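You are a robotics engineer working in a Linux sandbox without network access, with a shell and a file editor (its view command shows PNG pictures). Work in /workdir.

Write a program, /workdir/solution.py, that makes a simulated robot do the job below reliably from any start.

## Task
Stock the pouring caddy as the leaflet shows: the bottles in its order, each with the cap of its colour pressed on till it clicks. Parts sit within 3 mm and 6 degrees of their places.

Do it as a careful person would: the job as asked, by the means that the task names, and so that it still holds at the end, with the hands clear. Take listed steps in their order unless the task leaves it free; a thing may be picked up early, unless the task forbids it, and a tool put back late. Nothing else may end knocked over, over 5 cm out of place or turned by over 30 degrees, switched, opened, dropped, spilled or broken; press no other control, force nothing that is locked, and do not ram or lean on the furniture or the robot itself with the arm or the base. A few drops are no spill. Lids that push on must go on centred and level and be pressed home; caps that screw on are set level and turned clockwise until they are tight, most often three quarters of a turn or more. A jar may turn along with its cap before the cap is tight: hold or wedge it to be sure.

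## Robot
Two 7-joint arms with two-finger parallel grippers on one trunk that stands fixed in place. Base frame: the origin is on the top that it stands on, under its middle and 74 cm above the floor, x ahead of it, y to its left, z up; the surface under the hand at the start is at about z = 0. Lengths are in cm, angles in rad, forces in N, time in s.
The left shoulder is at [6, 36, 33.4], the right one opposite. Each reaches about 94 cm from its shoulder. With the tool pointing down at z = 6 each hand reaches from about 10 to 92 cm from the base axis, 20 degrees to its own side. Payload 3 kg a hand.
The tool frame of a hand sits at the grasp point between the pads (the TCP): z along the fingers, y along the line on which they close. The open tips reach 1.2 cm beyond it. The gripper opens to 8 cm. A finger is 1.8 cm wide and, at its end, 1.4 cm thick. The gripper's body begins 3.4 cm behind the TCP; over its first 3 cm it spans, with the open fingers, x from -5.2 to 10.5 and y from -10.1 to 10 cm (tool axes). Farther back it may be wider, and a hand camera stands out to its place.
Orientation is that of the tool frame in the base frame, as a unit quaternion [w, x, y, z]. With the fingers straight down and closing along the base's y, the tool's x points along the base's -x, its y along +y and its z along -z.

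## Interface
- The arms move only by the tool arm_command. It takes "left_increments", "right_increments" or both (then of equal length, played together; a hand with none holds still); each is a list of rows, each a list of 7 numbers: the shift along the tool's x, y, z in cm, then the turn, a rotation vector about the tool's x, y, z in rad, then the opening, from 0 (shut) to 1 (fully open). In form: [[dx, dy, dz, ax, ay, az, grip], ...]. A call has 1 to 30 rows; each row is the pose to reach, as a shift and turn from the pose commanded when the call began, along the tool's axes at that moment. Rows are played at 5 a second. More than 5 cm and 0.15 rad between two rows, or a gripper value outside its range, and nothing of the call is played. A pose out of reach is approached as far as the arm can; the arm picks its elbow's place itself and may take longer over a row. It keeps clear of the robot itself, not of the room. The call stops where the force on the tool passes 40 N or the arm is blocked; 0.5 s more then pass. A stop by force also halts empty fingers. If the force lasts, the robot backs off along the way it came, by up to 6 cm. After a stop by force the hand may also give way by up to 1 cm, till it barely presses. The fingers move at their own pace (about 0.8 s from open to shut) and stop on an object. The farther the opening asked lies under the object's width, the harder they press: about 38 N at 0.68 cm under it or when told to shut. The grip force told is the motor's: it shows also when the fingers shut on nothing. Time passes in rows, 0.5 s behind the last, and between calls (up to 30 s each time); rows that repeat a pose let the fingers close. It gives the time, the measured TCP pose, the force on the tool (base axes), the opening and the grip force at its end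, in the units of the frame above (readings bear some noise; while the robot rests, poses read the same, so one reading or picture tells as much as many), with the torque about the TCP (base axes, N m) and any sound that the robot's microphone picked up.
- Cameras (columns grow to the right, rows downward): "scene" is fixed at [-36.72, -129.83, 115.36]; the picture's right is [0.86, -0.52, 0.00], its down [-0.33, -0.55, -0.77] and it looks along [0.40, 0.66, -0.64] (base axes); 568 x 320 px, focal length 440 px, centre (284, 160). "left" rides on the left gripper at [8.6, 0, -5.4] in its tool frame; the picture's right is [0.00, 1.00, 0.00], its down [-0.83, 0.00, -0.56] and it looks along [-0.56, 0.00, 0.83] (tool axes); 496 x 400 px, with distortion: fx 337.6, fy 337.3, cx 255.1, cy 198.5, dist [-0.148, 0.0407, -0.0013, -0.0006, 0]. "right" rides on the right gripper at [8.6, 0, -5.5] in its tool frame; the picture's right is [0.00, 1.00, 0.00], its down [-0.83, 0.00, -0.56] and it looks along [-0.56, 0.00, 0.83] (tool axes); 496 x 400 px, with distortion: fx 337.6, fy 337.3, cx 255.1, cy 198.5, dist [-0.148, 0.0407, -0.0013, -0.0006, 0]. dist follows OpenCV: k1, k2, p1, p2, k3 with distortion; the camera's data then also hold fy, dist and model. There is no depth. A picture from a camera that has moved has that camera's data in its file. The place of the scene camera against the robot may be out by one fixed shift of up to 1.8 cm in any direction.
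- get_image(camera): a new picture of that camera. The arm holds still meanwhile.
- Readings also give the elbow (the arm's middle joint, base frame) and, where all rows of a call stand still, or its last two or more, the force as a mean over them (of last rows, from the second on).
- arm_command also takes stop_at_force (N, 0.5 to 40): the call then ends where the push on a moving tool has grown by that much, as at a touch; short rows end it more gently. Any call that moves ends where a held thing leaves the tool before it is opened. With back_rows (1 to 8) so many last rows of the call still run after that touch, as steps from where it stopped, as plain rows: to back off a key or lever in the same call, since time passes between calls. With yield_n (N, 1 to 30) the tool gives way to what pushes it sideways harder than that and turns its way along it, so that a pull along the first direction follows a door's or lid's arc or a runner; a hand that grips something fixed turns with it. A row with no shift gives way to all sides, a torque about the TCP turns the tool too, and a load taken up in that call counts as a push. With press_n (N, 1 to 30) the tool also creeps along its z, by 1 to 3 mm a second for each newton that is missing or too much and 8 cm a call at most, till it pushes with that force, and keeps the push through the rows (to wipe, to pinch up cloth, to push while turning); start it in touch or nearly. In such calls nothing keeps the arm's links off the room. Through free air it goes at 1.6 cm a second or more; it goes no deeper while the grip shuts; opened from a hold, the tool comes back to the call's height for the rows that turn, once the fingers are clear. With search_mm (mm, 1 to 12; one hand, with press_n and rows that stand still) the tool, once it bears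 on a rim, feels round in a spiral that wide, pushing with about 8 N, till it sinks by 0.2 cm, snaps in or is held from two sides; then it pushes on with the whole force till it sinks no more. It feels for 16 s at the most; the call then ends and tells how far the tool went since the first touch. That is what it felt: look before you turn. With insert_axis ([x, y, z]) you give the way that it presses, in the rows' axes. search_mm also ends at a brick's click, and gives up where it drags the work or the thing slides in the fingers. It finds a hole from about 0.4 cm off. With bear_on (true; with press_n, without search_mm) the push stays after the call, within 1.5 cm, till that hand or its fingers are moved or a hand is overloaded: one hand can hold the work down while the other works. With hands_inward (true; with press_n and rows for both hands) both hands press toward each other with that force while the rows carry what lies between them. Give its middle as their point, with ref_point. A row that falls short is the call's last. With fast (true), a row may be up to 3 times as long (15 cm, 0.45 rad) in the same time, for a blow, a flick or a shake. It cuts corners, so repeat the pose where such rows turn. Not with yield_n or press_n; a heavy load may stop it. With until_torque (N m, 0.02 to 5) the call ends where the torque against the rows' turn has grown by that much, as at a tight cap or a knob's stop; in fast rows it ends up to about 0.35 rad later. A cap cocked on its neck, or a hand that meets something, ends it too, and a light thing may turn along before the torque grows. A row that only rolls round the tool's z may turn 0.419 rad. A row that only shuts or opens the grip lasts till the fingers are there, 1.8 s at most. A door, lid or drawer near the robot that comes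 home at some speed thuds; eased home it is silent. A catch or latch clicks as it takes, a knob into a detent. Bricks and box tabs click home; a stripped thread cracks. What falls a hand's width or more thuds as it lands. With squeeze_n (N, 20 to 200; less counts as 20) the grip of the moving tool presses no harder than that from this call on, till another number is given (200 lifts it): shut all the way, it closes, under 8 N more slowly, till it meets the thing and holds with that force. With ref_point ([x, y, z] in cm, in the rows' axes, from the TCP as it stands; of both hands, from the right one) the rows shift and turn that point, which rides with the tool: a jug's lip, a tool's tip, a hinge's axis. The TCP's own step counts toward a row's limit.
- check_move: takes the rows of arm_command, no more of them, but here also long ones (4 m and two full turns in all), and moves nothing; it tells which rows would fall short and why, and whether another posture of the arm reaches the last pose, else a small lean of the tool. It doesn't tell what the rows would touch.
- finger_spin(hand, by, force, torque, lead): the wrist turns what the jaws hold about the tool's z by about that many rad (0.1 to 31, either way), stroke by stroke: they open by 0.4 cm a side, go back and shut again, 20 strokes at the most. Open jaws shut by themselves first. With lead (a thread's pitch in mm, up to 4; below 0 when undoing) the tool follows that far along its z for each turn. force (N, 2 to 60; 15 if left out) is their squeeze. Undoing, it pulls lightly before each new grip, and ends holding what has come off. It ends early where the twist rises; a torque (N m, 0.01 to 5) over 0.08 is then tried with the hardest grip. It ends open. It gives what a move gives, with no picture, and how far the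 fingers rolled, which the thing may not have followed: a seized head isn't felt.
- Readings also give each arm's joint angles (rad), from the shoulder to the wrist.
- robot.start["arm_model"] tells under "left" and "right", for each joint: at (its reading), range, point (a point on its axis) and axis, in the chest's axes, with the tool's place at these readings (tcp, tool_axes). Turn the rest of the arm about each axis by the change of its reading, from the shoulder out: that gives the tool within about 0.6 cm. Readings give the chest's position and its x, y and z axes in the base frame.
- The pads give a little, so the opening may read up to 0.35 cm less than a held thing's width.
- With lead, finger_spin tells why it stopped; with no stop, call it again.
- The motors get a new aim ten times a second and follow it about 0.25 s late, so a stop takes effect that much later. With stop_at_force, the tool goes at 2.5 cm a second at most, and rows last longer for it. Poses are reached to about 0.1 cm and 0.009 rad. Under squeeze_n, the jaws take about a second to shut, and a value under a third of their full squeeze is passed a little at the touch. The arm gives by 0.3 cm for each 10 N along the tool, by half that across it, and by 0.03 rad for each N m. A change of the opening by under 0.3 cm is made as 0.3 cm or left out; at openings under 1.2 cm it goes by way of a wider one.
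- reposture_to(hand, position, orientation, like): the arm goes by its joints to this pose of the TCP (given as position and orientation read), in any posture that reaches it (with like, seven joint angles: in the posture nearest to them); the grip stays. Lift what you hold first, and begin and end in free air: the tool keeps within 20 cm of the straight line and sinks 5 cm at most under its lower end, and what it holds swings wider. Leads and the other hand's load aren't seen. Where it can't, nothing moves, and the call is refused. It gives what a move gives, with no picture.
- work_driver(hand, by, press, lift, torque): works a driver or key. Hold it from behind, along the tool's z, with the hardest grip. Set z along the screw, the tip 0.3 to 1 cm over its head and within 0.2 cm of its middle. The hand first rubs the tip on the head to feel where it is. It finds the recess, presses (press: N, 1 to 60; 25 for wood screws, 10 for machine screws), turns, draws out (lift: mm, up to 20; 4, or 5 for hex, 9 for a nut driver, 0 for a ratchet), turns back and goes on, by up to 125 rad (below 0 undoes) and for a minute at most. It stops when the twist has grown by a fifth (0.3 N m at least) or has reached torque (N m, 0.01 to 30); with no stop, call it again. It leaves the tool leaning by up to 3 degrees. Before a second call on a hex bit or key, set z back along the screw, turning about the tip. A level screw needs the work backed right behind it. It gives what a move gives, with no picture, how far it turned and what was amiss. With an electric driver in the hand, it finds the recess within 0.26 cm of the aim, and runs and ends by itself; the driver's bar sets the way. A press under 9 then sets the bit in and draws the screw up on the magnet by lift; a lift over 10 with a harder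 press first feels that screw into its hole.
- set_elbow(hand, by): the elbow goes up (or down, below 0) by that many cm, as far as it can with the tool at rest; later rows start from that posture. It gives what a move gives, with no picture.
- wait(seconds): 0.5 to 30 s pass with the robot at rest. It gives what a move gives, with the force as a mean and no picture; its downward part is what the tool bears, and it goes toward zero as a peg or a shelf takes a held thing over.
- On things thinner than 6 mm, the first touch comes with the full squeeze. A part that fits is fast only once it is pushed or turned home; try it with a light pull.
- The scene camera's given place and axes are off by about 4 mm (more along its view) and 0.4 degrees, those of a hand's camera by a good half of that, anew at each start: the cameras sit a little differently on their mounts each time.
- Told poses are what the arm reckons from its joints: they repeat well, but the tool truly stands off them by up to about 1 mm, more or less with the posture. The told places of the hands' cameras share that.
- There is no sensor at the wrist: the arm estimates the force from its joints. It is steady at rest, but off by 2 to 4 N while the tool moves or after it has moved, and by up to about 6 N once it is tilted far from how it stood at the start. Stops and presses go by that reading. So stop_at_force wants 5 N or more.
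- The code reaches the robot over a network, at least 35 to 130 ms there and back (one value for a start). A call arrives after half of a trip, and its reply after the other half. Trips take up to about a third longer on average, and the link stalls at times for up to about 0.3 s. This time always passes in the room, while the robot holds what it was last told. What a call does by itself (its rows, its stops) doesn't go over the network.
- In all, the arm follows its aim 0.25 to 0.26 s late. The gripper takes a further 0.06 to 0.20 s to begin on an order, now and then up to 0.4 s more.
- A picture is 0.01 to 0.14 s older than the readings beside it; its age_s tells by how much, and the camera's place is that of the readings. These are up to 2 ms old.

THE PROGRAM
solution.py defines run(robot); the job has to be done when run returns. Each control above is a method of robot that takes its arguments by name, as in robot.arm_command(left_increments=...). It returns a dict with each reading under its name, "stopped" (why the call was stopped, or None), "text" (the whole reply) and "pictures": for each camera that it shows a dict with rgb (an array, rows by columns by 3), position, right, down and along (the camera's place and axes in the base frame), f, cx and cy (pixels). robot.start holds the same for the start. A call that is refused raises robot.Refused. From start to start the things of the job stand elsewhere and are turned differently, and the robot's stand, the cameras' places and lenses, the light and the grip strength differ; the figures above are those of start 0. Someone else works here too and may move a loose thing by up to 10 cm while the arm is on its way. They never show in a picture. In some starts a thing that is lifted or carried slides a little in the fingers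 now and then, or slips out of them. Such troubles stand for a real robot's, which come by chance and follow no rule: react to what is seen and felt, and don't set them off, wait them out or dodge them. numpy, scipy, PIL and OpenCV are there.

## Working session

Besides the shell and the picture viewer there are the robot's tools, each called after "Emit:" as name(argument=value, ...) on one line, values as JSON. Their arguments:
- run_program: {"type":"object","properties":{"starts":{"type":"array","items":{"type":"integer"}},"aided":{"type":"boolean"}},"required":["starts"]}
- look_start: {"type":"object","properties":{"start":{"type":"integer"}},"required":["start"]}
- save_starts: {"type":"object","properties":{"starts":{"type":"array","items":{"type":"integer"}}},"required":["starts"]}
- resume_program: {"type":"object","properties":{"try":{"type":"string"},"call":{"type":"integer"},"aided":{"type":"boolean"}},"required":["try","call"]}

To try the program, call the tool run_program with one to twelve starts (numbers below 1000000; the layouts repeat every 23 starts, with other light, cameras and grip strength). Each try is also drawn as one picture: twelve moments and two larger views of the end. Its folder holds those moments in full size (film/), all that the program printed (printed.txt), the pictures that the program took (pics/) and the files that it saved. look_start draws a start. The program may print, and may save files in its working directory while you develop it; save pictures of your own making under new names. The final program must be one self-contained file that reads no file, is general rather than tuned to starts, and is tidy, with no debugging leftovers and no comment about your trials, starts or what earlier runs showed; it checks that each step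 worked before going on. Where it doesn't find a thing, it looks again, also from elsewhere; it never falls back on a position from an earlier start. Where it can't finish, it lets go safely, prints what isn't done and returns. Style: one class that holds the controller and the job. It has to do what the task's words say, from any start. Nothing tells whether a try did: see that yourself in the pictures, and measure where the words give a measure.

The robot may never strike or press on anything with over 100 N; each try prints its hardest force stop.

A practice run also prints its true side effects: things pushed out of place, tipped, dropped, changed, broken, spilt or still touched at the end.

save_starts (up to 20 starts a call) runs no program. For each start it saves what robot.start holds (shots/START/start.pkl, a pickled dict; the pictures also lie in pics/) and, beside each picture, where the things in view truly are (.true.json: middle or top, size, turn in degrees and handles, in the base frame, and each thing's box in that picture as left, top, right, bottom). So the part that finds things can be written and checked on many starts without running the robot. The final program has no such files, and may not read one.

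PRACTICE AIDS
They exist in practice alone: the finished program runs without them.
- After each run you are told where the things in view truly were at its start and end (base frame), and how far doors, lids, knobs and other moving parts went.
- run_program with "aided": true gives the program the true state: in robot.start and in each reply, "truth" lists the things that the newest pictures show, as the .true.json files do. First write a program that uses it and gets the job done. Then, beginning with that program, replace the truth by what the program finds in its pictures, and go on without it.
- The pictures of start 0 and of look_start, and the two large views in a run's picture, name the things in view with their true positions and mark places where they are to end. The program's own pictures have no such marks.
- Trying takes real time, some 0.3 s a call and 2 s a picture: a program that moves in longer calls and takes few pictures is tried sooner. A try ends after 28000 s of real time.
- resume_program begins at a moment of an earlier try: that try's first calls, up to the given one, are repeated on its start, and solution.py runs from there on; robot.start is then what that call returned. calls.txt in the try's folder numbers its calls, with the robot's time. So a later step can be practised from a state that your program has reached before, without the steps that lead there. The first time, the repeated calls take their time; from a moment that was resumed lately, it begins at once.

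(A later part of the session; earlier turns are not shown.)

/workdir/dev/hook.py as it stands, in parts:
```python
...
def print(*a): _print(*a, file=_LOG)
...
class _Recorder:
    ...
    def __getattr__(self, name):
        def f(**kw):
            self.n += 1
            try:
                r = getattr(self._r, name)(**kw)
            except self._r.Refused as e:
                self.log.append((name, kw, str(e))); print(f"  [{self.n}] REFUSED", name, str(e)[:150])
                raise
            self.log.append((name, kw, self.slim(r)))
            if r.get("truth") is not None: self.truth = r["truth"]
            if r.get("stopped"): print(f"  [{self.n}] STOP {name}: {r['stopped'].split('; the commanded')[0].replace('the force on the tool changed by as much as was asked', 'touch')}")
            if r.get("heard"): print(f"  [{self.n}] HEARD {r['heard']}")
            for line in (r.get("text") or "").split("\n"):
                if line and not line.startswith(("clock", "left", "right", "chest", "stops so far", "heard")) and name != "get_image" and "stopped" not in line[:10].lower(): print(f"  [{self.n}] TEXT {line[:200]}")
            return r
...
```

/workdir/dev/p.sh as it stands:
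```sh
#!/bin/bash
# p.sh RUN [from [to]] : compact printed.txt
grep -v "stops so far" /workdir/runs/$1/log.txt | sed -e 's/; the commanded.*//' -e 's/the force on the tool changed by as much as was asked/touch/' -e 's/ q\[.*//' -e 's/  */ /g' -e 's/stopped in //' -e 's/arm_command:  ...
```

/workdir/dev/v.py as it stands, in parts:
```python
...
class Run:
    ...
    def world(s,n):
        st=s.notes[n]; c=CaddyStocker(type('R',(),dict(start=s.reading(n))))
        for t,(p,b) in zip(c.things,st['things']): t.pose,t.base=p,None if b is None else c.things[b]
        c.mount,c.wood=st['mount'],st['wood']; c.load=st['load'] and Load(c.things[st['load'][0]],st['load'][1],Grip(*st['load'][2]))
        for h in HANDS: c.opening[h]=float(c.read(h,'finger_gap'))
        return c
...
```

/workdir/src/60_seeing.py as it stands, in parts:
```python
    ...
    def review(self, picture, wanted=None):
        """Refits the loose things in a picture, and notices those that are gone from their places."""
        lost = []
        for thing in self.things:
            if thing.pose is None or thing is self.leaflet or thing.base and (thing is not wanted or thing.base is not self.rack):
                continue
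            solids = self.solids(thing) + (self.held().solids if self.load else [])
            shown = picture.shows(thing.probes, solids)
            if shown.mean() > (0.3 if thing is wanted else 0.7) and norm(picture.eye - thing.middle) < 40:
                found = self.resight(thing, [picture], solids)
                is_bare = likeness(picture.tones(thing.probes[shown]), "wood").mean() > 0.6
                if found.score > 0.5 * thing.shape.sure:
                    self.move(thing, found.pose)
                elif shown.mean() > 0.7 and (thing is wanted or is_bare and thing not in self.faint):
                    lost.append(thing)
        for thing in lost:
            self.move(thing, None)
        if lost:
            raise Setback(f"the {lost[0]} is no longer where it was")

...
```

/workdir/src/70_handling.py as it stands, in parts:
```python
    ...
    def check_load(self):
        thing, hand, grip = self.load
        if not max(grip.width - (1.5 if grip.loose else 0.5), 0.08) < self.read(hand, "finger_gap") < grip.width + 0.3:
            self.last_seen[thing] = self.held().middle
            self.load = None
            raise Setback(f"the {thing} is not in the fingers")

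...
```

Emit:
run_program(starts=[0,1,2,3,4,5,6,7,8,9,10,11], aided=true)

```text
start 0: the program ran to its end; ended at 1751 s after 1104 calls; force stops 0; side effects: none; picture: runs/014_start0/film.png
truly, at the start (base frame, cm): pouring caddy middle [30.7, -13.7, 2.1], turned -90.0 degrees; red paint bottle middle [39.9, 11.0, 4.9], turned 43.0 degrees; orange paint bottle middle [15.9, 25.6, 4.9], turned 33.0 degrees; yellow paint bottle middle [11.2, -7.7, 4.9], turned 166.0 degrees; blue paint bottle middle [50.0, 13.9, 4.9], turned -147.0 degrees; purple paint bottle middle [46.5, 5.3, 4.9], turned -58.0 degrees; split cup middle [36.5, -40.5, 2.5], turned -97.0 degrees; cup divider middle [46.3, -6.3, 3.8], turned -92.0 degrees; paint stirrer middle [46.0, -16.1, 6.3], turned -2.0 degrees; cup divider middle [46.2, -11.3, 3.8], turned -92.0 degrees; paint stirrer middle [45.9, -21.1, 6.3], turned -2.0 degrees; measuring cup middle [22.9, -36.1, 2.4], turned 179.0 degrees; flower strainer middle [36.5, -51.3, 2.7], turned 116.0 degrees; small black canvas middle [49.7, -40.7, 0.9], turned 44.0 degrees; red spout cap middle [17.6, -36.5, 0.9], turned -107.0 degrees; orange spout cap middle [45.7, -26.6, 0.9], turned -130.0 degrees
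truly, at the end (base frame, cm): pouring caddy middle [30.7, -13.6, 2.1], turned -90.0 degrees; red paint bottle middle [34.9, -5.6, 6.0], turned 28.0 degrees; orange paint bottle middle [34.7, -21.7, 6.0], turned 32.0 degrees; yellow paint bottle middle [34.9, -10.9, 6.0], turned -179.0 degrees; green paint bottle middle [35.0, -0.2, 6.0], turned -68.0 degrees; blue paint bottle middle [34.7, -27.2, 6.0], turned 93.0 degrees; purple paint bottle middle [34.8, -16.3, 6.0], turned -73.0 degrees; split cup middle [37.7, 28.1, 2.5], turned 135.0 degrees; cup divider middle [46.3, -6.3, 3.8], turned -92.0 degrees; paint stirrer middle [28.9, -29.1, 6.9], turned -90.0 degrees; cup divider middle [46.2, -11.3, 3.8], turned -92.0 degrees; paint stirrer middle [25.4, -29.1, 6.9], turned -90.0 degrees; measuring cup middle [22.9, -36.1, 2.4], turned 179.0 degrees; flower strainer middle [27.2, -16.8, 3.8], turned -4.0 degrees; small black canvas middle [27.2, -23.6, 4.0], turned -1.0 degrees; red spout cap middle [17.6, -36.5, 0.9], turned -107.0 degrees
not done: ['red cap', 'yellow cap', 'purple cap', 'white split cup', 'teal divider', 'teal divider', 'sky measuring cup']
END calls 1104 t=1751 real=1824 cpu=244

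start 1: the program ran to its end; ended at 1731 s after 1077 calls; force stops 1, the hardest at 40 N; side effects: none; picture: runs/014_start1/film.png
truly, at the start (base frame, cm): pouring caddy middle [30.9, -0.4, 2.1], turned -91.0 degrees; red paint bottle middle [47.4, 25.4, 4.9], turned 62.0 degrees; orange paint bottle middle [44.5, 37.0, 4.9], turned -86.0 degrees; green paint bottle middle [30.8, 23.0, 4.9], turned 165.0 degrees; purple paint bottle middle [48.1, 14.4, 4.9], turned 165.0 degrees; split cup middle [32.3, -25.5, 2.5], turned -130.0 degrees; cup divider middle [45.0, 7.4, 3.8], turned -76.0 degrees; paint stirrer middle [47.4, -2.1, 6.3], turned 14.0 degrees; cup divider middle [46.3, 2.5, 3.8], turned -76.0 degrees; paint stirrer middle [48.7, -7.0, 6.3], turned 14.0 degrees; measuring cup middle [31.5, -34.3, 2.4], turned 84.0 degrees; flower strainer middle [19.8, -43.1, 2.7], turned -74.0 degrees; small black canvas middle [41.7, -24.7, 0.9], turned -90.0 degrees; red spout cap middle [37.6, -49.0, 0.9], turned -101.0 degrees; orange spout cap middle [47.9, -14.5, 0.9], turned -1.0 degrees; yellow spout cap middle [19.1, -19.8, 0.9], turned 24.0 degrees
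truly, at the end (base frame, cm): pouring caddy middle [30.8, -1.1, 2.1], turned -90.0 degrees; red paint bottle middle [35.1, 6.9, 6.0], turned 122.0 degrees; orange paint bottle middle [35.0, -9.2, 6.0], turned -97.0 degrees; yellow paint bottle middle [35.1, 1.6, 6.0], turned 104.0 degrees; green paint bottle middle [35.1, 12.3, 6.0], turned 150.0 degrees; blue paint bottle middle [35.0, -14.6, 6.0], turned -179.0 degrees; purple paint bottle middle [35.1, -3.8, 6.0], turned 165.0 degrees; paint stirrer middle [29.2, -16.7, 6.9], turned -90.0 degrees; paint stirrer middle [25.6, -16.6, 6.9], turned 90.0 degrees; flower strainer middle [19.8, -43.1, 2.7], turned -74.0 degrees; small black canvas middle [27.4, -11.1, 4.0], turned 180.0 degrees; red spout cap middle [35.1, 6.9, 10.3], turned 15.0 degrees; orange spout cap middle [35.0, -9.2, 10.3], turned 7.0 degrees; yellow spout cap middle [35.1, 1.6, 10.3], turned -11.0 degrees; blue spout cap middle [14.9, -16.8, 0.9], turned 1.0 degrees; purple spout cap middle [35.1, -3.8, 10.3], turned -45.0 degrees
not done: ['blue cap', 'teal divider', 'pink strainer']
END calls 1077 t=1731 real=2119 cpu=123

start 2: the program ran to its end; ended at 1457 s after 976 calls; force stops 0; side effects: none; picture: runs/014_start2/film.png
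truly, at the start (base frame, cm): pouring caddy middle [31.1, 48.1, 2.1], turned -92.0 degrees; red paint bottle middle [38.2, 77.1, 4.9], turned -12.0 degrees; orange paint bottle middle [45.7, 77.3, 4.9], turned -180.0 degrees; yellow paint bottle middle [41.5, 83.8, 4.9], turned -146.0 degrees; green paint bottle middle [27.0, 76.6, 4.9], turned -26.0 degrees; blue paint bottle middle [43.7, 67.7, 4.9], turned -48.0 degrees; purple paint bottle middle [13.7, 74.2, 4.9], turned 131.0 degrees; split cup middle [43.7, 14.2, 2.5], turned -119.0 degrees; cup divider middle [44.7, 55.4, 3.8], turned -85.0 degrees; paint stirrer middle [45.6, 45.7, 6.3], turned 5.0 degrees; cup divider middle [45.1, 50.5, 3.8], turned -85.0 degrees; paint stirrer middle [46.0, 40.7, 6.3], turned 5.0 degrees; measuring cup middle [8.1, 12.0, 2.4], turned -166.0 degrees; flower strainer middle [31.5, 21.9, 2.7], turned -104.0 degrees; small black canvas middle [49.3, 32.4, 0.9], turned 175.0 degrees; orange spout cap middle [33.2, 5.5, 0.9], turned -27.0 degrees
truly, at the end (base frame, cm): pouring caddy middle [31.0, 48.0, 2.1], turned -92.0 degrees; red paint bottle middle [35.5, 56.0, 6.0], turned 35.0 degrees; orange paint bottle middle [35.0, 39.8, 6.0], turned 116.0 degrees; yellow paint bottle middle [35.4, 50.6, 6.0], turned -118.0 degrees; green paint bottle middle [35.8, 61.4, 6.0], turned -58.0 degrees; blue paint bottle middle [34.7, 34.5, 6.0], turned -66.0 degrees; purple paint bottle middle [35.1, 45.2, 6.0], turned -66.0 degrees; split cup middle [28.0, 60.0, 3.6], turned 88.0 degrees; cup divider middle [28.0, 58.7, 4.8], turned 88.0 degrees; paint stirrer middle [29.1, 32.6, 6.9], turned -92.0 degrees; cup divider middle [28.1, 61.3, 4.8], turned 88.0 degrees; paint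 stirrer middle [30.1, 35.2, 3.9], turned 115.0 degrees; measuring cup middle [27.7, 51.8, 3.5], turned -90.0 degrees; flower strainer middle [27.4, 44.9, 3.8], turned -121.0 degrees; small black canvas middle [27.2, 38.2, 4.0], turned 178.0 degrees; red spout cap middle [35.5, 56.0, 10.3], turned -166.0 degrees
not done: ['wood stirrer']
END calls 976 t=1457 real=1655 cpu=69

start 3: the program ran to its end; ended at 4206 s after 2849 calls; force stops 1, the hardest at 40 N; side effects: none; picture: runs/014_start3/film.png
truly, at the start (base frame, cm): pouring caddy middle [30.8, 36.8, 2.1], turned -90.0 degrees; red paint bottle middle [18.5, 34.1, 4.9], turned 135.0 degrees; orange paint bottle middle [6.6, 52.9, 4.9], turned 54.0 degrees; yellow paint bottle middle [43.9, 56.6, 4.9], turned 69.0 degrees; green paint bottle middle [29.5, 71.3, 4.9], turned 109.0 degrees; blue paint bottle middle [52.4, 68.3, 4.9], turned 175.0 degrees; split cup middle [43.5, -7.9, 2.5], turned -19.0 degrees; cup divider middle [44.0, 44.5, 3.8], turned -90.0 degrees; paint stirrer middle [44.0, 34.7, 6.3], turned 0.0 degrees; cup divider middle [44.0, 39.5, 3.8], turned -90.0 degrees; paint stirrer middle [44.0, 29.7, 6.3], turned 0.0 degrees; measuring cup middle [50.2, 3.1, 2.4], turned 13.0 degrees; flower strainer middle [9.8, 20.0, 2.7], turned 77.0 degrees; small black canvas middle [34.8, 10.5, 0.9], turned -20.0 degrees; red spout cap middle [44.0, 22.8, 0.9], turned 161.0 degrees; orange spout cap middle [41.9, 14.4, 0.9], turned 91.0 degrees
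truly, at the end (base frame, cm): pouring caddy middle [30.8, 36.8, 2.1], turned -90.0 degrees; red paint bottle middle [18.5, 34.1, 4.9], turned 135.0 degrees; orange paint bottle middle [35.1, 28.8, 6.0], turned -156.0 degrees; yellow paint bottle middle [34.9, 39.5, 6.0], turned 39.0 degrees; green paint bottle middle [34.9, 50.4, 6.0], turned 65.0 degrees; blue paint bottle middle [35.1, 23.3, 6.0], turned 148.0 degrees; purple paint bottle middle [35.0, 34.2, 6.0], turned -18.0 degrees; split cup middle [27.3, 48.6, 3.6], turned 91.0 degrees; paint stirrer middle [44.0, 34.7, 6.3], turned 0.0 degrees; paint stirrer middle [44.0, 29.7, 6.3], turned 0.0 degrees; measuring cup middle [47.3, -2.6, 1.9], turned -60.0 degrees; flower strainer middle [27.4, 33.6, 3.8], turned 122.0 degrees; small black canvas middle [27.4, 26.8, 4.0], turned -89.0 degrees; red spout cap middle [44.0, 22.8, 0.9], turned 161.0 degrees; orange spout cap middle [35.1, 28.8, 10.3], turned 173.0 degrees; yellow spout cap middle [34.9, 39.5, 10.3], turned 37.0 degrees
not done: ['red bottle', 'red cap', 'purple cap', 'sky measuring cup', 'wood stirrer', 'wood stirrer']
END calls 2849 t=4206 real=3805 cpu=386

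start 4: the program ran to its end; ended at 1035 s after 683 calls; force stops 0; side effects: none; picture: runs/014_start4/film.png
truly, at the start (base frame, cm): pouring caddy middle [30.5, 26.1, 2.1], turned -95.0 degrees; red paint bottle middle [44.8, 60.7, 4.9], turned 131.0 degrees; orange paint bottle middle [45.7, 69.5, 4.9], turned 157.0 degrees; yellow paint bottle middle [24.5, 50.6, 4.9], turned -39.0 degrees; green paint bottle middle [34.6, 48.8, 4.9], turned -92.0 degrees; blue paint bottle middle [16.7, 50.4, 4.9], turned 155.0 degrees; purple paint bottle middle [11.1, 60.2, 4.9], turned -132.0 degrees; split cup middle [38.0, -9.6, 2.5], turned -107.0 degrees; cup divider middle [46.9, 37.0, 3.8], turned -89.0 degrees; paint stirrer middle [47.0, 27.2, 6.3], turned 1.0 degrees; cup divider middle [46.9, 32.0, 3.8], turned -89.0 degrees; paint stirrer middle [47.1, 22.2, 6.3], turned 1.0 degrees; measuring cup middle [25.7, 1.9, 2.4], turned 10.0 degrees; flower strainer middle [61.0, 0.5, 2.7], turned 81.0 degrees; small black canvas middle [46.8, 13.8, 0.9], turned -148.0 degrees; red spout cap middle [20.7, -7.0, 0.9], turned -128.0 degrees
truly, at the end (base frame, cm): pouring caddy middle [30.5, 26.1, 2.1], turned -95.0 degrees; red paint bottle middle [35.3, 33.8, 6.0], turned -27.0 degrees; orange paint bottle middle [34.1, 17.7, 6.0], turned 74.0 degrees; yellow paint bottle middle [34.9, 28.6, 6.0], turned 161.0 degrees; green paint bottle middle [35.8, 39.3, 6.0], turned -170.0 degrees; blue paint bottle middle [33.6, 12.4, 6.0], turned 46.0 degrees; purple paint bottle middle [34.4, 23.0, 6.0], turned 29.0 degrees; split cup middle [27.9, 38.2, 3.6], turned -95.0 degrees; cup divider middle [27.9, 36.9, 4.8], turned -95.0 degrees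; paint stirrer middle [47.0, 27.2, 6.3], turned 1.0 degrees; cup divider middle [28.1, 39.5, 4.8], turned -94.0 degrees; paint stirrer middle [47.1, 22.2, 6.3], turned 1.0 degrees; measuring cup middle [25.7, 1.9, 2.4], turned 10.0 degrees; flower strainer middle [61.0, 0.5, 2.7], turned 81.0 degrees; small black canvas middle [26.2, 16.4, 4.0], turned 175.0 degrees; red spout cap middle [35.3, 33.8, 10.3], turned -26.0 degrees
29, 4.56, 3.2 ],
       [6.25, 4.2 , 3.2 ],
       [6.29, 3.84, 3.2 ],
       [6.39, 3.49, 3.2 ],
       [6.56, 3.17, 3.2 ],
       [6.79, 2.89, 3.2 ],
       [7.07, 2.66, 3.2 ],
       [7.39, 2.49, 3.2 ],
       [7.74, 2.39, 3.2 ],
       [8.1 , 2.35, 3.2 ],
       [8.46, 2.39, 3.2 ],
       [8.81, 2.49, 3.2 ],
       [9.13, 2.66, 3.2 ],
       [9.41, 2.89, 3.2 ],
       [9.64, 3.17, 3.2 ],
       [9.81, 3.49, 3.2 ],
       [9.91, 3.84, 3.2 ]]), colour=None, light=0), Part(points=array([[15.35,  4.2 ,  3.2 ],
       [15.31,  4.56,  3.2 ],
       [15.21,  4.91,  3.2 ],
       [15.04,  5.23,  3.2 ],
       [14.81,  5.51,  3.2 ],
       [14.53,  5.74,  3.2 ],
       [14.21,  5.91,  3.2 ],
       [13.86,  6.01,  3.2 ],
       [13.5 ,  6.05,  3.2 ],
       [13.14,  6.01,  3.2 ],
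       [12.79,  5.91,  3.2 ],
       [12.47,  5.74,  3.2 ],
       [12.19,  5.51,  3.2 ],
       [11.96,  5.23,  3.2 ],
       [11.79,  4.91,  3.2 ],
       [11.69,  4.56,  3.2 ],
       [11.65,  4.2 ,  3.2 ],
       [11.69,  3.84,  3.2 ],
       [11.79,  3.49,  3.2 ],
       [11.96,  3.17,  3.2 ],
       [12.19,  2.89,  3.2 ],
       [12.47,  2.66,  3.2 ],
       [12.79,  2.49,  3.2 ],
       [13.14,  2.39,  3.2 ],
       [13.5 ,  2.35,  3.2 ],
       [13.86,  2.39,  3.2 ],
       [14.21,  2.49,  3.2 ],
       [14.53,  2.66,  3.2 ],
       [14.81,  2.89,  3.2 ],
       [15.04,  3.17,  3.2 ],
       [15.21,  3.49,  3.2 ],
       [15.31,  3.84,  3.2 ]]), colour=None, light=0)], solids=[Solid(pose=array([[1. , 0. , 0. , 0. ],
       [0. , 1. , 0. , 0. ],
       [0. , 0. , 1. , 1.6],
       [0. , 0. , 0. , 1. ]]), half=array([17.8,  7.5,  1.6]), round=False, pad=0.0), Solid(pose=array([[ 1. ,  0. ,  0. , 10. ],
       [ 0. ,  1. ,  0. , -3.4],
       [ 0. ,  0. ,  1. ,  3.7],
       [ 0. ,  0. ,  0. ,  1. ]]), half=array([1.6, 1.6, 0.5]), round=False, pad=0.0)], spins=1, grips=(), lies=(array([[1., 0., 0., 0.],
       [0., 1., 0., 0.],
       [0., 0., 1., 0.],
       [0., 0., 0., 1.]]),), entry=2.1, sure=0.3), colour='brown', pose=array([[-0.08,  1.  ,  0.  , 30.45],
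       [-1.  , -0.08,  0.  , 26.13],
       [ 0.  ,  0.  ,  1.  ,  0.  ],
       [ 0.  ,  0.  ,  0.  ,  1.  ]]), host=None, seat=None, base=None), seat=array([[ 1. ,  0. ,  0. ,  3.2],
       [ 0. ,  1. ,  0. , -3.4],
       [ 0. ,  0. ,  1. ,  1.1],
       [ 0. ,  0. ,  0. ,  1. ]]), base=None)
not done: ['blue cap', 'pink strainer', 'sky measuring cup', 'wood stirrer', 'wood stirrer']
END calls 683 t=1035 real=1235 cpu=150

start 5: the program ran to its end; ended at 1453 s after 954 calls; force stops 0; side effects: none; picture: runs/014_start5/film.png
truly, at the start (base frame, cm): pouring caddy middle [19.4, 9.5, 2.1], turned 71.0 degrees; red paint bottle middle [40.0, 22.5, 4.9], turned 41.0 degrees; orange paint bottle middle [39.9, 49.4, 4.9], turned 165.0 degrees; yellow paint bottle middle [24.1, 47.2, 4.9], turned 29.0 degrees; green paint bottle middle [44.0, 32.8, 4.9], turned 95.0 degrees; blue paint bottle middle [35.4, 43.1, 4.9], turned 148.0 degrees; purple paint bottle middle [47.2, 20.3, 4.9], turned -59.0 degrees; split cup middle [49.4, -28.1, 2.5], turned -167.0 degrees; cup divider middle [47.6, 12.1, 3.8], turned -90.0 degrees; paint stirrer middle [47.6, 2.3, 6.3], turned 0.0 degrees; cup divider middle [47.6, 7.1, 3.8], turned -90.0 degrees; paint stirrer middle [47.5, -2.7, 6.3], turned 0.0 degrees; measuring cup middle [49.5, -17.9, 2.4], turned 30.0 degrees; flower strainer middle [37.6, -7.9, 2.7], turned 175.0 degrees; small black canvas middle [32.0, -20.5, 0.9], turned 64.0 degrees; red spout cap middle [38.2, 1.8, 0.9], turned -100.0 degrees
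truly, at the end (base frame, cm): pouring caddy middle [19.4, 9.5, 2.1], turned 71.0 degrees; red paint bottle middle [12.8, 3.2, 6.0], turned 66.0 degrees; orange paint bottle middle [18.1, 18.5, 6.0], turned -154.0 degrees; yellow paint bottle middle [14.5, 8.3, 6.0], turned 25.0 degrees; green paint bottle middle [11.0, -1.9, 6.0], turned -179.0 degrees; blue paint bottle middle [19.9, 23.6, 6.0], turned 54.0 degrees; purple paint bottle middle [16.4, 13.5, 6.0], turned -169.0 degrees; split cup middle [49.4, -28.1, 2.5], turned -167.0 degrees; cup divider middle [47.6, 12.1, 3.8], turned -91.0 degrees; paint stirrer middle [26.0, 23.6, 6.9], turned 71.0 degrees; cup divider middle [47.6, 7.2, 3.8], turned -91.0 degrees; paint stirrer middle [31.0, 27.1, 2.9], turned -109.0 degrees; measuring cup middle [21.4, 4.9, 3.5], turned 85.0 degrees; flower strainer middle [23.7, 11.4, 3.8], turned -175.0 degrees; small black canvas middle [25.9, 17.8, 4.0], turned 161.0 degrees; red spout cap middle [12.8, 3.2, 10.3], turned -41.0 degrees
not done: ['white split cup', 'teal divider', 'teal divider']
END calls 954 t=1452 real=1691 cpu=88

start 6: the program ran to its end; ended at 1338 s after 979 calls; force stops 0; side effects: none; picture: runs/014_start6/film.png
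truly, at the start (base frame, cm): pouring caddy middle [31.0, 17.0, 2.1], turned -90.0 degrees; red paint bottle middle [24.6, 43.1, 4.9], turned 9.0 degrees; orange paint bottle middle [18.0, 42.3, 4.9], turned -131.0 degrees; yellow paint bottle middle [35.9, 40.2, 4.9], turned -12.0 degrees; green paint bottle middle [52.6, 46.5, 4.9], turned 42.0 degrees; blue paint bottle middle [35.1, 57.2, 4.9], turned 49.0 degrees; purple paint bottle middle [46.2, 46.8, 4.9], turned 10.0 degrees; split cup middle [28.0, -12.3, 2.5], turned -166.0 degrees; cup divider middle [47.6, 25.5, 3.8], turned -102.0 degrees; paint stirrer middle [45.6, 16.0, 6.3], turned -12.0 degrees; cup divider middle [46.6, 20.7, 3.8], turned -102.0 degrees; paint stirrer middle [44.5, 11.1, 6.3], turned -12.0 degrees; measuring cup middle [23.7, -28.8, 2.4], turned 51.0 degrees; flower strainer middle [44.7, 2.3, 2.7], turned 46.0 degrees; small black canvas middle [53.1, -27.2, 0.9], turned -70.0 degrees; red spout cap middle [19.2, 16.3, 0.9], turned 142.0 degrees
truly, at the end (base frame, cm): pouring caddy middle [31.0, 17.0, 2.1], turned -90.0 degrees; red paint bottle middle [35.2, 25.1, 6.0], turned -53.0 degrees; orange paint bottle middle [18.0, 42.3, 4.9], turned -131.0 degrees; yellow paint bottle middle [35.3, 19.7, 6.0], turned 3.0 degrees; green paint bottle middle [35.3, 30.5, 6.0], turned -34.0 degrees; blue paint bottle middle [35.1, 3.6, 6.0], turned -41.0 degrees; purple paint bottle middle [35.2, 14.3, 6.0], turned -50.0 degrees; split cup middle [28.0, -12.3, 2.5], turned -166.0 degrees; cup divider middle [47.6, 25.6, 3.8], turned -102.0 degrees; paint stirrer middle [29.3, 1.5, 6.9], turned 90.0 degrees; cup divider middle [46.6, 20.7, 3.8], turned -102.0 degrees; paint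 stirrer middle [25.7, 1.6, 6.9], turned -90.0 degrees; measuring cup middle [23.7, -28.8, 2.4], turned 51.0 degrees; flower strainer middle [27.6, 13.9, 3.8], turned -44.0 degrees; small black canvas middle [27.6, 7.1, 4.0], turned -90.0 degrees; red spout cap middle [35.2, 25.1, 10.3], turned -38.0 degrees
not done: ['orange bottle', 'orange cap', 'white split cup', 'teal divider', 'teal divider', 'sky measuring cup']
END calls 979 t=1338 real=1395 cpu=68

start 7: the program ran to its end; ended at 1554 s after 1033 calls; force stops 3, the hardest at 40 N; side effects: none; picture: runs/014_start7/film.png
truly, at the start (base frame, cm): pouring caddy middle [29.0, 14.3, 2.1], turned -92.0 degrees; red paint bottle middle [31.8, 37.9, 4.9], turned 86.0 degrees; orange paint bottle middle [24.9, 53.4, 4.9], turned -63.0 degrees; yellow paint bottle middle [49.5, 35.8, 4.9], turned 63.0 degrees; green paint bottle middle [7.3, 20.8, 4.9], turned 156.0 degrees; blue paint bottle middle [41.3, 36.6, 4.9], turned 19.0 degrees; purple paint bottle middle [36.3, 49.3, 4.9], turned 45.0 degrees; split cup middle [25.7, -11.4, 2.5], turned -119.0 degrees; cup divider middle [45.5, 24.2, 3.8], turned -87.0 degrees; paint stirrer middle [45.9, 14.4, 6.3], turned 3.0 degrees; cup divider middle [45.7, 19.2, 3.8], turned -87.0 degrees; measuring cup middle [34.9, -21.5, 2.4], turned -63.0 degrees; flower strainer middle [54.4, -9.9, 2.7], turned 79.0 degrees; small black canvas middle [42.6, -0.1, 0.9], turned 90.0 degrees; red spout cap middle [50.1, -4.3, 0.9], turned -15.0 degrees; orange spout cap middle [9.8, 9.3, 0.9], turned 107.0 degrees
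truly, at the end (base frame, cm): pouring caddy middle [29.0, 14.3, 2.1], turned -92.0 degrees; red paint bottle middle [33.5, 22.3, 6.0], turned -36.0 degrees; orange paint bottle middle [32.9, 6.1, 6.0], turned 56.0 degrees; yellow paint bottle middle [33.2, 16.9, 6.0], turned 47.0 degrees; green paint bottle middle [33.6, 27.6, 6.0], turned -133.0 degrees; blue paint bottle middle [32.8, 0.7, 6.0], turned -13.0 degrees; purple paint bottle middle [33.1, 11.5, 6.0], turned -32.0 degrees; split cup middle [37.9, 64.3, 2.5], turned -90.0 degrees; cup divider middle [45.5, 24.2, 3.8], turned -87.0 degrees; paint stirrer middle [27.0, -1.2, 6.9], turned -92.0 degrees; cup divider middle [45.7, 19.2, 3.8], turned -87.0 degrees; paint stirrer middle [23.5, -1.1, 6.9], turned -92.0 degrees; measuring cup middle [25.7, 18.0, 3.5], turned -40.0 degrees; flower strainer middle [25.5, 11.2, 3.8], turned 48.0 degrees; small black canvas middle [25.3, 4.4, 4.0], turned -91.0 degrees; red spout cap middle [33.5, 22.3, 10.3], turned 6.0 degrees
not done: ['green bottle', 'green cap', 'white split cup', 'teal divider', 'teal divider']
END calls 1033 t=1554 real=1643 cpu=108

start 8: the program ran to its end; ended at 1171 s after 782 calls; force stops 0; side effects: none; picture: runs/014_start8/film.png
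truly, at the start (base frame, cm): pouring caddy middle [22.1, 8.5, 2.1], turned -113.0 degrees; red paint bottle middle [29.6, 46.3, 4.9], turned -75.0 degrees; orange paint bottle middle [49.0, 40.9, 4.9], turned -29.0 degrees; yellow paint bottle middle [41.9, 30.1, 4.9], turned -47.0 degrees; green paint bottle middle [41.9, 37.4, 4.9], turned 70.0 degrees; blue paint bottle middle [18.9, 34.7, 4.9], turned -102.0 degrees; purple paint bottle middle [40.7, 21.1, 4.9], turned -119.0 degrees; cup divider middle [47.6, 13.5, 3.8], turned -86.0 degrees; paint stirrer middle [48.4, 3.7, 6.3], turned 4.0 degrees; cup divider middle [48.0, 8.5, 3.8], turned -86.0 degrees; paint stirrer middle [48.8, -1.3, 6.3], turned 4.0 degrees; measuring cup middle [40.0, -0.3, 2.4], turned -174.0 degrees; flower strainer middle [28.5, -24.4, 2.7], turned -130.0 degrees; red spout cap middle [44.0, -9.9, 0.9], turned -143.0 degrees; orange spout cap middle [39.9, -16.5, 0.9], turned 53.0 degrees; yellow spout cap middle [40.4, -28.4, 0.9], turned 120.0 degrees
truly, at the end (base frame, cm): pouring caddy middle [22.1, 8.5, 2.1], turned -113.0 degrees; red paint bottle middle [29.0, 14.4, 6.0], turned 22.0 degrees; yellow paint bottle middle [27.0, 9.4, 6.0], turned -70.0 degrees; green paint bottle middle [31.2, 19.4, 6.0], turned -29.0 degrees; purple paint bottle middle [24.9, 4.4, 6.0], turned -112.0 degrees; split cup middle [23.5, 20.6, 3.6], turned -112.0 degrees; cup divider middle [23.0, 19.4, 4.8], turned 68.0 degrees; paint stirrer middle [14.7, -5.2, 6.9], turned 67.0 degrees; cup divider middle [24.0, 21.8, 4.8], turned 68.0 degrees; paint stirrer middle [48.8, -1.3, 6.3], turned 4.0 degrees; measuring cup middle [20.3, 13.1, 3.5], turned 139.0 degrees; red spout cap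 middle [29.0, 14.4, 10.3], turned -45.0 degrees; yellow spout cap middle [27.0, 9.4, 10.3], turned -56.0 degrees; green spout cap middle [31.2, 19.4, 10.3], turned 60.0 degrees; leaflet middle [63.4, 7.0, 13.3], turned -90.0 degrees; slotted holder middle [48.2, 6.0, 1.3], turned -86.0 degrees
not done: ['black canvas', 'wood stirrer']
END calls 782 t=1171 real=1287 cpu=65

start 9: the program ran to its end; ended at 1922 s after 1232 calls; force stops 1, the hardest at 65 N; side effects: none; picture: runs/014_start9/film.png
truly, at the start (base frame, cm): pouring caddy middle [25.9, 49.8, 2.1], turned -88.0 degrees; red paint bottle middle [8.9, 76.0, 4.9], turned 154.0 degrees; orange paint bottle middle [7.2, 47.6, 4.9], turned -158.0 degrees; yellow paint bottle middle [27.5, 92.7, 4.9], turned 137.0 degrees; green paint bottle middle [29.8, 85.0, 4.9], turned -99.0 degrees; blue paint bottle middle [41.2, 78.5, 4.9], turned 81.0 degrees; purple paint bottle middle [16.6, 73.2, 4.9], turned 76.0 degrees; cup divider middle [40.4, 55.5, 3.8], turned -93.0 degrees; paint stirrer middle [39.9, 45.7, 6.3], turned -3.0 degrees; cup divider middle [40.2, 50.5, 3.8], turned -93.0 degrees; paint stirrer middle [39.7, 40.7, 6.3], turned -3.0 degrees; flower strainer middle [37.5, 8.8, 2.7], turned 120.0 degrees; small black canvas middle [34.8, 17.2, 0.9], turned 7.0 degrees; green spout cap middle [40.0, 34.3, 0.9], turned 60.0 degrees
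truly, at the end (base frame, cm): pouring caddy middle [26.3, 50.0, 2.1], turned -87.0 degrees; red paint bottle middle [30.1, 58.3, 6.0], turned 97.0 degrees; orange paint bottle middle [7.2, 47.6, 4.9], turned -158.0 degrees; yellow paint bottle middle [30.3, 52.9, 6.0], turned -39.0 degrees; green paint bottle middle [29.8, 63.7, 6.0], turned -111.0 degrees; blue paint bottle middle [31.1, 36.6, 6.0], turned -141.0 degrees; purple paint bottle middle [30.6, 47.4, 6.0], turned -131.0 degrees; split cup middle [22.3, 61.6, 3.6], turned 93.0 degrees; cup divider middle [22.4, 60.3, 4.8], turned 93.0 degrees; paint stirrer middle [25.5, 34.4, 6.9], turned -87.0 degrees; cup divider middle [22.2, 62.9, 4.8], turned -87.0 degrees; paint stirrer middle [39.7, 40.7, 6.3], turned -3.0 degrees; measuring cup middle [6.5, 19.9, 2.4], turned -113.0 degrees; flower strainer middle [23.0, 46.7, 3.8], turned -28.0 degrees; small black canvas middle [30.1, 75.8, 0.9], turned 0.0 degrees; red spout cap middle [30.1, 58.3, 10.3], turned -5.0 degrees
not done: ['orange bottle', 'green cap', 'orange cap', 'black canvas', 'sky measuring cup', 'wood stirrer']
END calls 1232 t=1922 real=2009 cpu=184

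start 10: the program ran to its end; ended at 1383 s after 913 calls; force stops 0; side effects: none; picture: runs/014_start10/film.png
truly, at the start (base frame, cm): pouring caddy middle [29.2, 12.0, 2.1], turned -91.0 degrees; red paint bottle middle [26.4, 35.3, 4.9], turned -122.0 degrees; orange paint bottle middle [40.7, 47.8, 4.9], turned 9.0 degrees; yellow paint bottle middle [57.8, 54.4, 4.9], turned 102.0 degrees; green paint bottle middle [36.7, 40.9, 4.9], turned 108.0 degrees; blue paint bottle middle [28.0, 58.6, 4.9], turned -6.0 degrees; purple paint bottle middle [43.0, 32.6, 4.9], turned 4.0 degrees; split cup middle [39.5, -26.8, 2.5], turned 115.0 degrees; cup divider middle [43.6, 22.9, 3.8], turned -85.0 degrees; paint stirrer middle [44.4, 13.1, 6.3], turned 5.0 degrees; cup divider middle [44.0, 17.9, 3.8], turned -85.0 degrees; paint stirrer middle [44.9, 8.1, 6.3], turned 5.0 degrees; measuring cup middle [10.3, 4.2, 2.4], turned -87.0 degrees; flower strainer middle [43.4, 0.9, 2.7], turned 85.0 degrees; small black canvas middle [47.0, -13.2, 0.9], turned -13.0 degrees; red spout cap middle [14.3, -16.4, 0.9], turned -122.0 degrees
truly, at the end (base frame, cm): pouring caddy middle [29.2, 12.0, 2.1], turned -91.0 degrees; red paint bottle middle [33.6, 20.0, 6.0], turned -17.0 degrees; orange paint bottle middle [33.2, 3.9, 6.0], turned -53.0 degrees; yellow paint bottle middle [33.5, 14.7, 6.0], turned 71.0 degrees; green paint bottle middle [33.7, 25.4, 6.0], turned 16.0 degrees; blue paint bottle middle [33.2, -1.5, 6.0], turned -172.0 degrees; purple paint bottle middle [33.3, 9.2, 6.0], turned -27.0 degrees; split cup middle [39.5, -26.8, 2.5], turned 115.0 degrees; cup divider middle [43.6, 22.9, 3.8], turned -85.0 degrees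; paint stirrer middle [27.4, -3.5, 6.9], turned -91.0 degrees; cup divider middle [44.0, 17.9, 3.8], turned -85.0 degrees; paint stirrer middle [23.7, -3.4, 6.9], turned -91.0 degrees; measuring cup middle [25.8, 15.6, 3.5], turned 18.0 degrees; flower strainer middle [25.7, 8.9, 3.8], turned 54.0 degrees; small black canvas middle [25.6, 2.1, 4.0], turned -91.0 degrees; red spout cap middle [33.6, 20.0, 10.3], turned -60.0 degrees
not done: ['purple cap', 'white split cup', 'teal divider', 'teal divider']
END calls 913 t=1382 real=1419 cpu=93

start 11: the program ran to its end; ended at 1372 s after 921 calls; force stops 0; side effects: none; picture: runs/014_start11/film.png
truly, at the start (base frame, cm): pouring caddy middle [30.8, -6.4, 2.1], turned -94.0 degrees; red paint bottle middle [35.7, 32.4, 4.9], turned 73.0 degrees; orange paint bottle middle [20.3, 25.8, 4.9], turned 125.0 degrees; yellow paint bottle middle [42.4, 33.4, 4.9], turned -8.0 degrees; green paint bottle middle [32.0, 41.1, 4.9], turned 155.0 degrees; blue paint bottle middle [16.6, 12.1, 4.9], turned 180.0 degrees; purple paint bottle middle [31.3, 25.8, 4.9], turned 51.0 degrees; split cup middle [53.5, -32.5, 2.5], turned 103.0 degrees; cup divider middle [48.9, 6.5, 3.8], turned -100.0 degrees; paint stirrer middle [47.2, -3.1, 6.3], turned -10.0 degrees; cup divider middle [48.1, 1.6, 3.8], turned -100.0 degrees; paint stirrer middle [46.3, -8.0, 6.3], turned -10.0 degrees; measuring cup middle [23.5, -35.9, 2.4], turned -24.0 degrees; flower strainer middle [35.2, -30.8, 2.7], turned 120.0 degrees; small black canvas middle [46.0, -22.1, 0.9], turned -124.0 degrees; red spout cap middle [15.0, -3.8, 0.9], turned 60.0 degrees
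truly, at the end (base frame, cm): pouring caddy middle [30.8, -6.4, 2.1], turned -94.0 degrees; red paint bottle middle [35.5, 1.4, 6.0], turned 114.0 degrees; orange paint bottle middle [25.5, 30.5, 1.8], turned 130.0 degrees; yellow paint bottle middle [49.9, 15.7, 1.7], turned 73.0 degrees; green paint bottle middle [35.8, 6.8, 6.0], turned -149.0 degrees; blue paint bottle middle [34.0, -20.2, 6.0], turned -124.0 degrees; purple paint bottle middle [34.8, -9.4, 6.0], turned -45.0 degrees; split cup middle [53.5, -32.5, 2.5], turned 103.0 degrees; cup divider middle [48.9, 6.5, 3.8], turned -100.0 degrees; paint stirrer middle [28.1, -21.8, 6.9], turned -93.0 degrees; cup divider middle [48.1, 1.6, 3.8], turned -100.0 degrees; paint stirrer middle [24.7, -21.5, 6.9], turned -94.0 degrees; measuring cup middle [23.5, -35.9, 2.4], turned -24.0 degrees; flower strainer middle [27.2, -9.4, 3.8], turned -154.0 degrees; small black canvas middle [26.7, -16.2, 4.0], turned 86.0 degrees; red spout cap middle [35.5, 1.4, 10.3], turned -41.0 degrees
not done: ['yellow bottle', 'orange bottle', 'yellow cap', 'purple cap', 'orange cap', 'white split cup', 'teal divider', 'teal divider', 'sky measuring cup']
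END calls 921 t=1372 real=1319 cpu=111
```

```bash
cd /workdir && cat > dev/sb.py <<'E'
"sb.py RUNPREFIX : setbacks per start, collapsed"
import sys,glob,re,itertools
for d in sorted(glob.glob(f'/workdir/runs/{sys.argv[1]}_start*'),key=lambda d:int(d.split('start')[1])):
    n=0; ev=[]
    for l in open(d+'/log.txt'):
        m=re.match(r'(== | +)\[(\d+)\]',l)
        if m: n=m.group(2)
        if 'thud' in l: ev.append((n,'THUD'))
        elif l.startswith('survey') and "missing []" not in l: ev.append((n,l.split('caddy')[0].strip()))
        elif 'seated False' in l: ev.append((n,'unseated'))
        elif re.match(r'[a-z]+ [a-z ]+: ',l) and not l.startswith(('survey','not done')):
            t,w=l.strip().split(': ',1); w=w.replace('the '+t,'it').replace('neither hand can take it to its place','NOPLAN').replace('is no longer where it was','GONE').replace('is not in the fingers','EMPTY').replace('stopped in row','row').split('; the commanded')[0]
            ev.append((n,f'{t}: {w[:70]}'))
        elif 'Error' in l: ev.append((n,l.strip()[:60]))
    print(d.split('_')[-1],' | '.join(f'[{g[0][0]}] {k}'+(f' x{len(g)}' if len(g)>1 else '') for k,g in ((k,list(g)) for k,g in itertools.groupby(ev,key=lambda e:e[1]))))
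E
python3 dev/sb.py 014
```

```text
start0 [141] orange bottle: the arm strays from its way | [163] orange bottle: it EMPTY | [246] green cap: the left arm cannot get out of the way | [297] green cap: it EMPTY | [370] red cap: the right arm cannot get out of the way | [376] red cap: NOPLAN | [382] red cap: the right arm cannot get out of the way | [385] red cap: NOPLAN x2 | [391] red cap: the right arm cannot get out of the way x2 | [448] red cap: NOPLAN | [448] yellow cap: no place to look from x8 | [470] purple cap: it EMPTY | [488] purple cap: the left arm cannot get out of the way x4 | [519] purple cap: it EMPTY x2 | [583] purple cap: the right arm has not reached its posture | [706] white split cup: it does not go in x2 | [736] white split cup: it GONE x5 | [862] sky measuring cup: it EMPTY x8
start1 [475] blue cap: the left arm cannot get out of the way | [496] blue cap: it EMPTY x4 | [633] blue cap: no free way for the right arm | [664] blue cap: it EMPTY x2 | [727] white split cup: it does not go in | [766] teal divider: it does not go in x8 | [918] pink strainer: the right arm has not reached its posture x8 | [955] sky measuring cup: the arm strays from its way | [1006] wood stirrer: no free way for the left arm | [1031] wood stirrer: it does not go in x3
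start2 [504] white split cup: it has shifted | [527] white split cup: it does not go in x2 | [556] white split cup: it GONE | [556] white split cup: it was not found | [745] pink strainer: it has shifted | [754] pink strainer: no free way for the left arm x4 | [778] sky measuring cup: no free way for the left arm | [874] wood stirrer: it does not go in | [886] wood stirrer: it EMPTY x7
start3 [79] red bottle: it EMPTY x8 | [395] purple bottle: the arm strays from its way | [479] green cap: the arm strays from its way x2 | [594] purple cap: the right arm cannot get out of the way | [616] purple cap: it EMPTY x3 | [742] purple cap: the arm strays from its way | [775] purple cap: it EMPTY | [805] purple cap: the left arm has not reached its posture x2 | [875] orange cap: it GONE | [887] orange cap: the arm strays from its way | [1034] white split cup: it does not go in | [1116] black canvas: the arm strays from its way | [1142] pink strainer: the left arm has not reached its posture x3 | [1179] pink strainer: it does not go in | [1205] THUD | [1205] sky measuring cup: it EMPTY x3 | [1254] sky measuring cup: it was not found x5 | [1648] wood stirrer: the sky measuring cup was not found x16
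start4 [0] survey: missing ['pink strainer'] | [191] blue bottle: it EMPTY | [237] green cap: it GONE | [482] blue cap: no free way for the left arm | [493] blue cap: the right arm cannot get out of the way x2 | [522] blue cap: it EMPTY | [540] blue cap: the right arm cannot get out of the way x4 | [564] white split cup: it GONE | [585] white split cup: the arm strays from its way | [665] black canvas: the arm strays from its way | [683] KeyError: Thing(shape=Shape(name='strainer', parts=[Part(poi
start5 [240] green cap: the arm strays from its way x2 | [394] red cap: it GONE | [408] red cap: the right arm cannot get out of the way | [483] yellow cap: it GONE | [664] white split cup: it GONE x8 | [897] wood stirrer: it does not go in x4
start6 [77] red bottle: the arm strays from its way | [157] orange bottle: it EMPTY | [202] orange bottle: the arm strays from its way x7 | [279] green cap: it GONE | [317] green cap: it does not go in | [591] white split cup: it GONE x8 | [702] pink strainer: no free way for the right arm x2 | [748] sky measuring cup: it EMPTY x8
start7 [58] green bottle: it EMPTY x7 | [296] unseated | [621] orange cap: row 5 (left hand): the force on the tool passed its limit at 40 N (the x2 | [662] orange cap: row 4 (left hand): the force on the tool changed by as much as was ask | [679] orange cap: the arm strays from its way | [816] white split cup: no free way for the left arm x3 | [831] white split cup: it does not go in x2 | [861] white split cup: it has shifted | [870] white split cup: no free way for the left arm
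start8 [88] red bottle: the arm strays from its way | [356] THUD | [356] yellow cap: it EMPTY | [404] purple cap: it EMPTY | [517] white split cup: the arm strays from its way | [531] white split cup: it EMPTY | [550] white split cup: the arm strays from its way | [653] black canvas: the right arm has not reached its posture x8 | [754] wood stirrer: it has shifted x8
start9 [154] orange bottle: it GONE x8 | [348] green cap: NOPLAN x8 | [387] red cap: row 4 (left hand): the force on the tool changed by as much as was ask | [407] red cap: it EMPTY | [443] red cap: row 5 (left hand): the force on the tool changed by as much as was ask x3 | [518] red cap: row 4 (left hand): the force on the tool changed by as much as was ask | [852] black canvas: it does not go in x6 | [1030] pink strainer: no free way for the left arm | [1046] pink strainer: it does not go in x2 | [1111] sky measuring cup: the left arm has not reached its posture x7 | [1137] sky measuring cup: no free way for the left arm | [1179] wood stirrer: it GONE | [1194] wood stirrer: the arm strays from its way | [1200] wood stirrer: the left arm has not reached its posture | [1202] wood stirrer: the arm strays from its way | [1223] wood stirrer: it EMPTY | [1227] wood stirrer: NOPLAN x3
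start10 [362] purple cap: row 8 (left hand): the arm was blocked (forearm on something outside) x8 | [708] white split cup: it GONE x8
start11 [103] THUD | [103] yellow bottle: stopped (right hand): the held thing left the tool | [105] yellow bottle: NOPLAN x7 | [140] orange bottle: it EMPTY | [159] orange bottle: it GONE | [183] orange bottle: it EMPTY | [202] orange bottle: it GONE | [224] orange bottle: it EMPTY x4 | [355] green cap: row 5 (right hand): the force on the tool changed by as much as was as | [402] green cap: it has shifted | [489] purple cap: no free way for the right arm x8 | [624] white split cup: it GONE x8 | [775] sky measuring cup: the arm strays from its way x5 | [804] sky measuring cup: it EMPTY x3
```

```bash
cd /workdir && export OMP_NUM_THREADS=1 OPENBLAS_NUM_THREADS=1 && cat > dev/t24.py <<'E'
"finger gap after each grasp"
from v import *
from collections import defaultdict
G=defaultdict(list)
for d in sorted(glob.glob(f'/workdir/runs/{sys.argv[1]}_start*')):
    R=Run(d.split('/')[-1])
    for i,(n,k,r) in enumerate(R.log):
        if 'squeeze_n' in k:
            h='left' if 'left_increments' in k else 'right'; st=R.states[max(s for s in R.states if s<=i+R.first)]; t=R.world(max(x for x in R.notes if x<=i+R.first)).things[st['thing']]
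            r2=R.log[i+1][2]
            G[t.shape.name].append(f"{r[h+'_finger_gap']:.2f}"+(f"/{r[h+'_finger_force']:.0f}" if len(sys.argv)>2 else ''))
for k,v in G.items(): print(k,' '.join(sorted(v)))
E
cd dev; python3 t24.py 014; cd ..; dev/p.sh 014_start3 60 100; dev/p.sh 014_start7 40 75; dev/p.sh 014_start0 850 875
```

```text
bottle 0.00 0.00 0.00 0.00 0.00 0.00 0.00 0.00 0.00 0.00 0.00 0.36 0.40 0.40 0.40 0.85 0.85 0.85 0.85 0.85 0.85 0.85 0.85 2.16 2.16 2.16 2.16 2.16 2.16 2.18 2.19 2.20 2.20 2.20 2.21 2.21 2.21 2.21 2.21 2.21 2.21 2.21 2.21 2.21 2.21 2.21 2.21 2.21 2.22 2.22 2.22 2.22 2.22 2.22 2.22 2.22 2.23 2.23 2.23 2.23 2.23 2.23 2.23 2.23 2.23 2.23 2.23 2.23 2.23 2.23 2.23 2.23 2.23 2.23 2.23 2.23 2.23 2.24 2.24 2.24 2.24 2.24 2.24 2.24 2.24 2.24 2.24 2.24 2.24 2.24 2.24 3.48
cap 0.00 0.00 0.00 0.00 0.00 0.00 0.00 0.00 0.00 0.00 0.00 0.00 0.00 0.00 0.00 0.00 1.50 1.53 1.54 1.54 1.54 1.54 1.54 1.54 1.54 1.54 1.54 1.54 1.55 1.55 1.55 1.55 1.55 1.55 1.55 1.55 1.55 1.55 1.55 1.55 1.56 1.56 1.56 1.56 1.56 1.56 1.56 1.56 1.56 1.56 1.56 1.56 1.56 1.56 1.56 1.56 1.56 1.56 1.56 1.57 1.57 1.57 1.57 1.57 1.57 1.58 1.58 1.58 1.58 1.58 1.58 1.58 1.58 1.58 1.59 1.59 1.59 1.59 1.59 1.59 1.59 1.59 1.59 1.59 1.59 1.59 1.60 1.60 1.60 1.60 1.60 1.60 1.60 1.61 1.61 1.61 1.61 1.61 1.61 1.61 1.61 1.62 1.62 1.62 1.62 1.62 1.63 1.63 2.39 2.39 2.40 2.40 2.42 2.45 2.52 2.52 2.57 2.58 2.64 2.66 2.68 2.70
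split cup 0.02 0.25 0.25 0.25 0.26 0.26 0.26 0.26 0.27 0.27 0.27
canvas 4.96 4.96 4.96 4.96 4.96 4.97 4.97 4.97 4.97 4.97 4.97 4.98 4.98
strainer 4.61 4.62 4.62 4.68 4.69 4.72 4.72 4.73 4.74 4.75 4.76
measuring cup 0.00 0.00 0.00 0.00 0.00 0.00 0.00 0.00 0.00 0.00 0.00 0.00 0.00 0.00 0.00 0.00 0.00 0.00 0.05 0.09 0.09 3.72 3.73 3.74 3.75 3.75 3.76 3.76
stirrer 0.00 0.00 0.00 0.00 0.00 0.00 0.00 0.25 0.29 0.29 0.30 0.30 0.30 0.30 0.30 0.30 0.30 0.30 0.31 0.31 0.31 0.31 0.41 1.76 1.77
divider 0.22 0.24 0.25 0.25 0.26 0.26 0.26 0.26 0.26 0.26 0.27 0.27
 [63] seated True [0.28 0.28 0.08] [-0.07 0.03 -0. 0.02 -0.01 -0. ] green bottle err [0.08 0.01 -0. ] tilt 0
== [63] t=82 real=97 red bottle
 [63] pick red bottle [18.59 34.1 4.9 ] right lean 20 w2.26 cost 7.8
 [71] resight red bottle 0.31 d [-0.01 -0.05 0. 0. 0. 0. ]
 [74] resight red bottle 0.22 d [-0.03 0. 0. 0. 0. 0. ]
 [79] settle x4 miss [-0.05 0. -1.2 ] rot [-0.2 0.03 0.17] red bottle err [0.05 -0.05 0. ] tilt 0
red bottle: the red bottle is not in the fingers
== [83] t=114 real=121 red bottle
== [43] t=62 real=65 green bottle
 [43] pick green bottle [7.19 20.73 4.9 ] right lean 0 w2.26 cost 6.1
 [50] resight green bottle 0.26 d [0.12 0. 0. 0. 0. 0. ]
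 [53] resight green bottle 0.26 d [-0.08 0.05 0. 0. 0. 0. ]
 [58] settle x4 miss [-0.07 -0. -2.51] rot [0.39 0.13 -0.21] green bottle err [-0.07 -0.02 0. ] tilt 0
green bottle: the green bottle is not in the fingers
== [62] t=93 real=89 green bottle
 [854] resight sky measuring cup 0.48 d [-0.1 0.14 0. 0. 0. 0. ]
 [857] resight yellow cap 0.00 d [0. 0. 0. -0. 0. -0.]
 [857] resight sky measuring cup 0.50 d [-0.01 -0.01 0. 0. 0. 0. ]
 [862] settle x4 miss [-0.09 0.04 -7.75] rot [0.12 -0.19 -0.08] sky measuring cup err [-0.01 -0.02 0. ] tilt 0
sky measuring cup: the sky measuring cup is not in the fingers
== [866] t=1413 real=1547 sky measuring cup
 [873] pick sky measuring cup [22.82 -36.09 2.4 ] right lean 20 w3.8 cost 4.8
```

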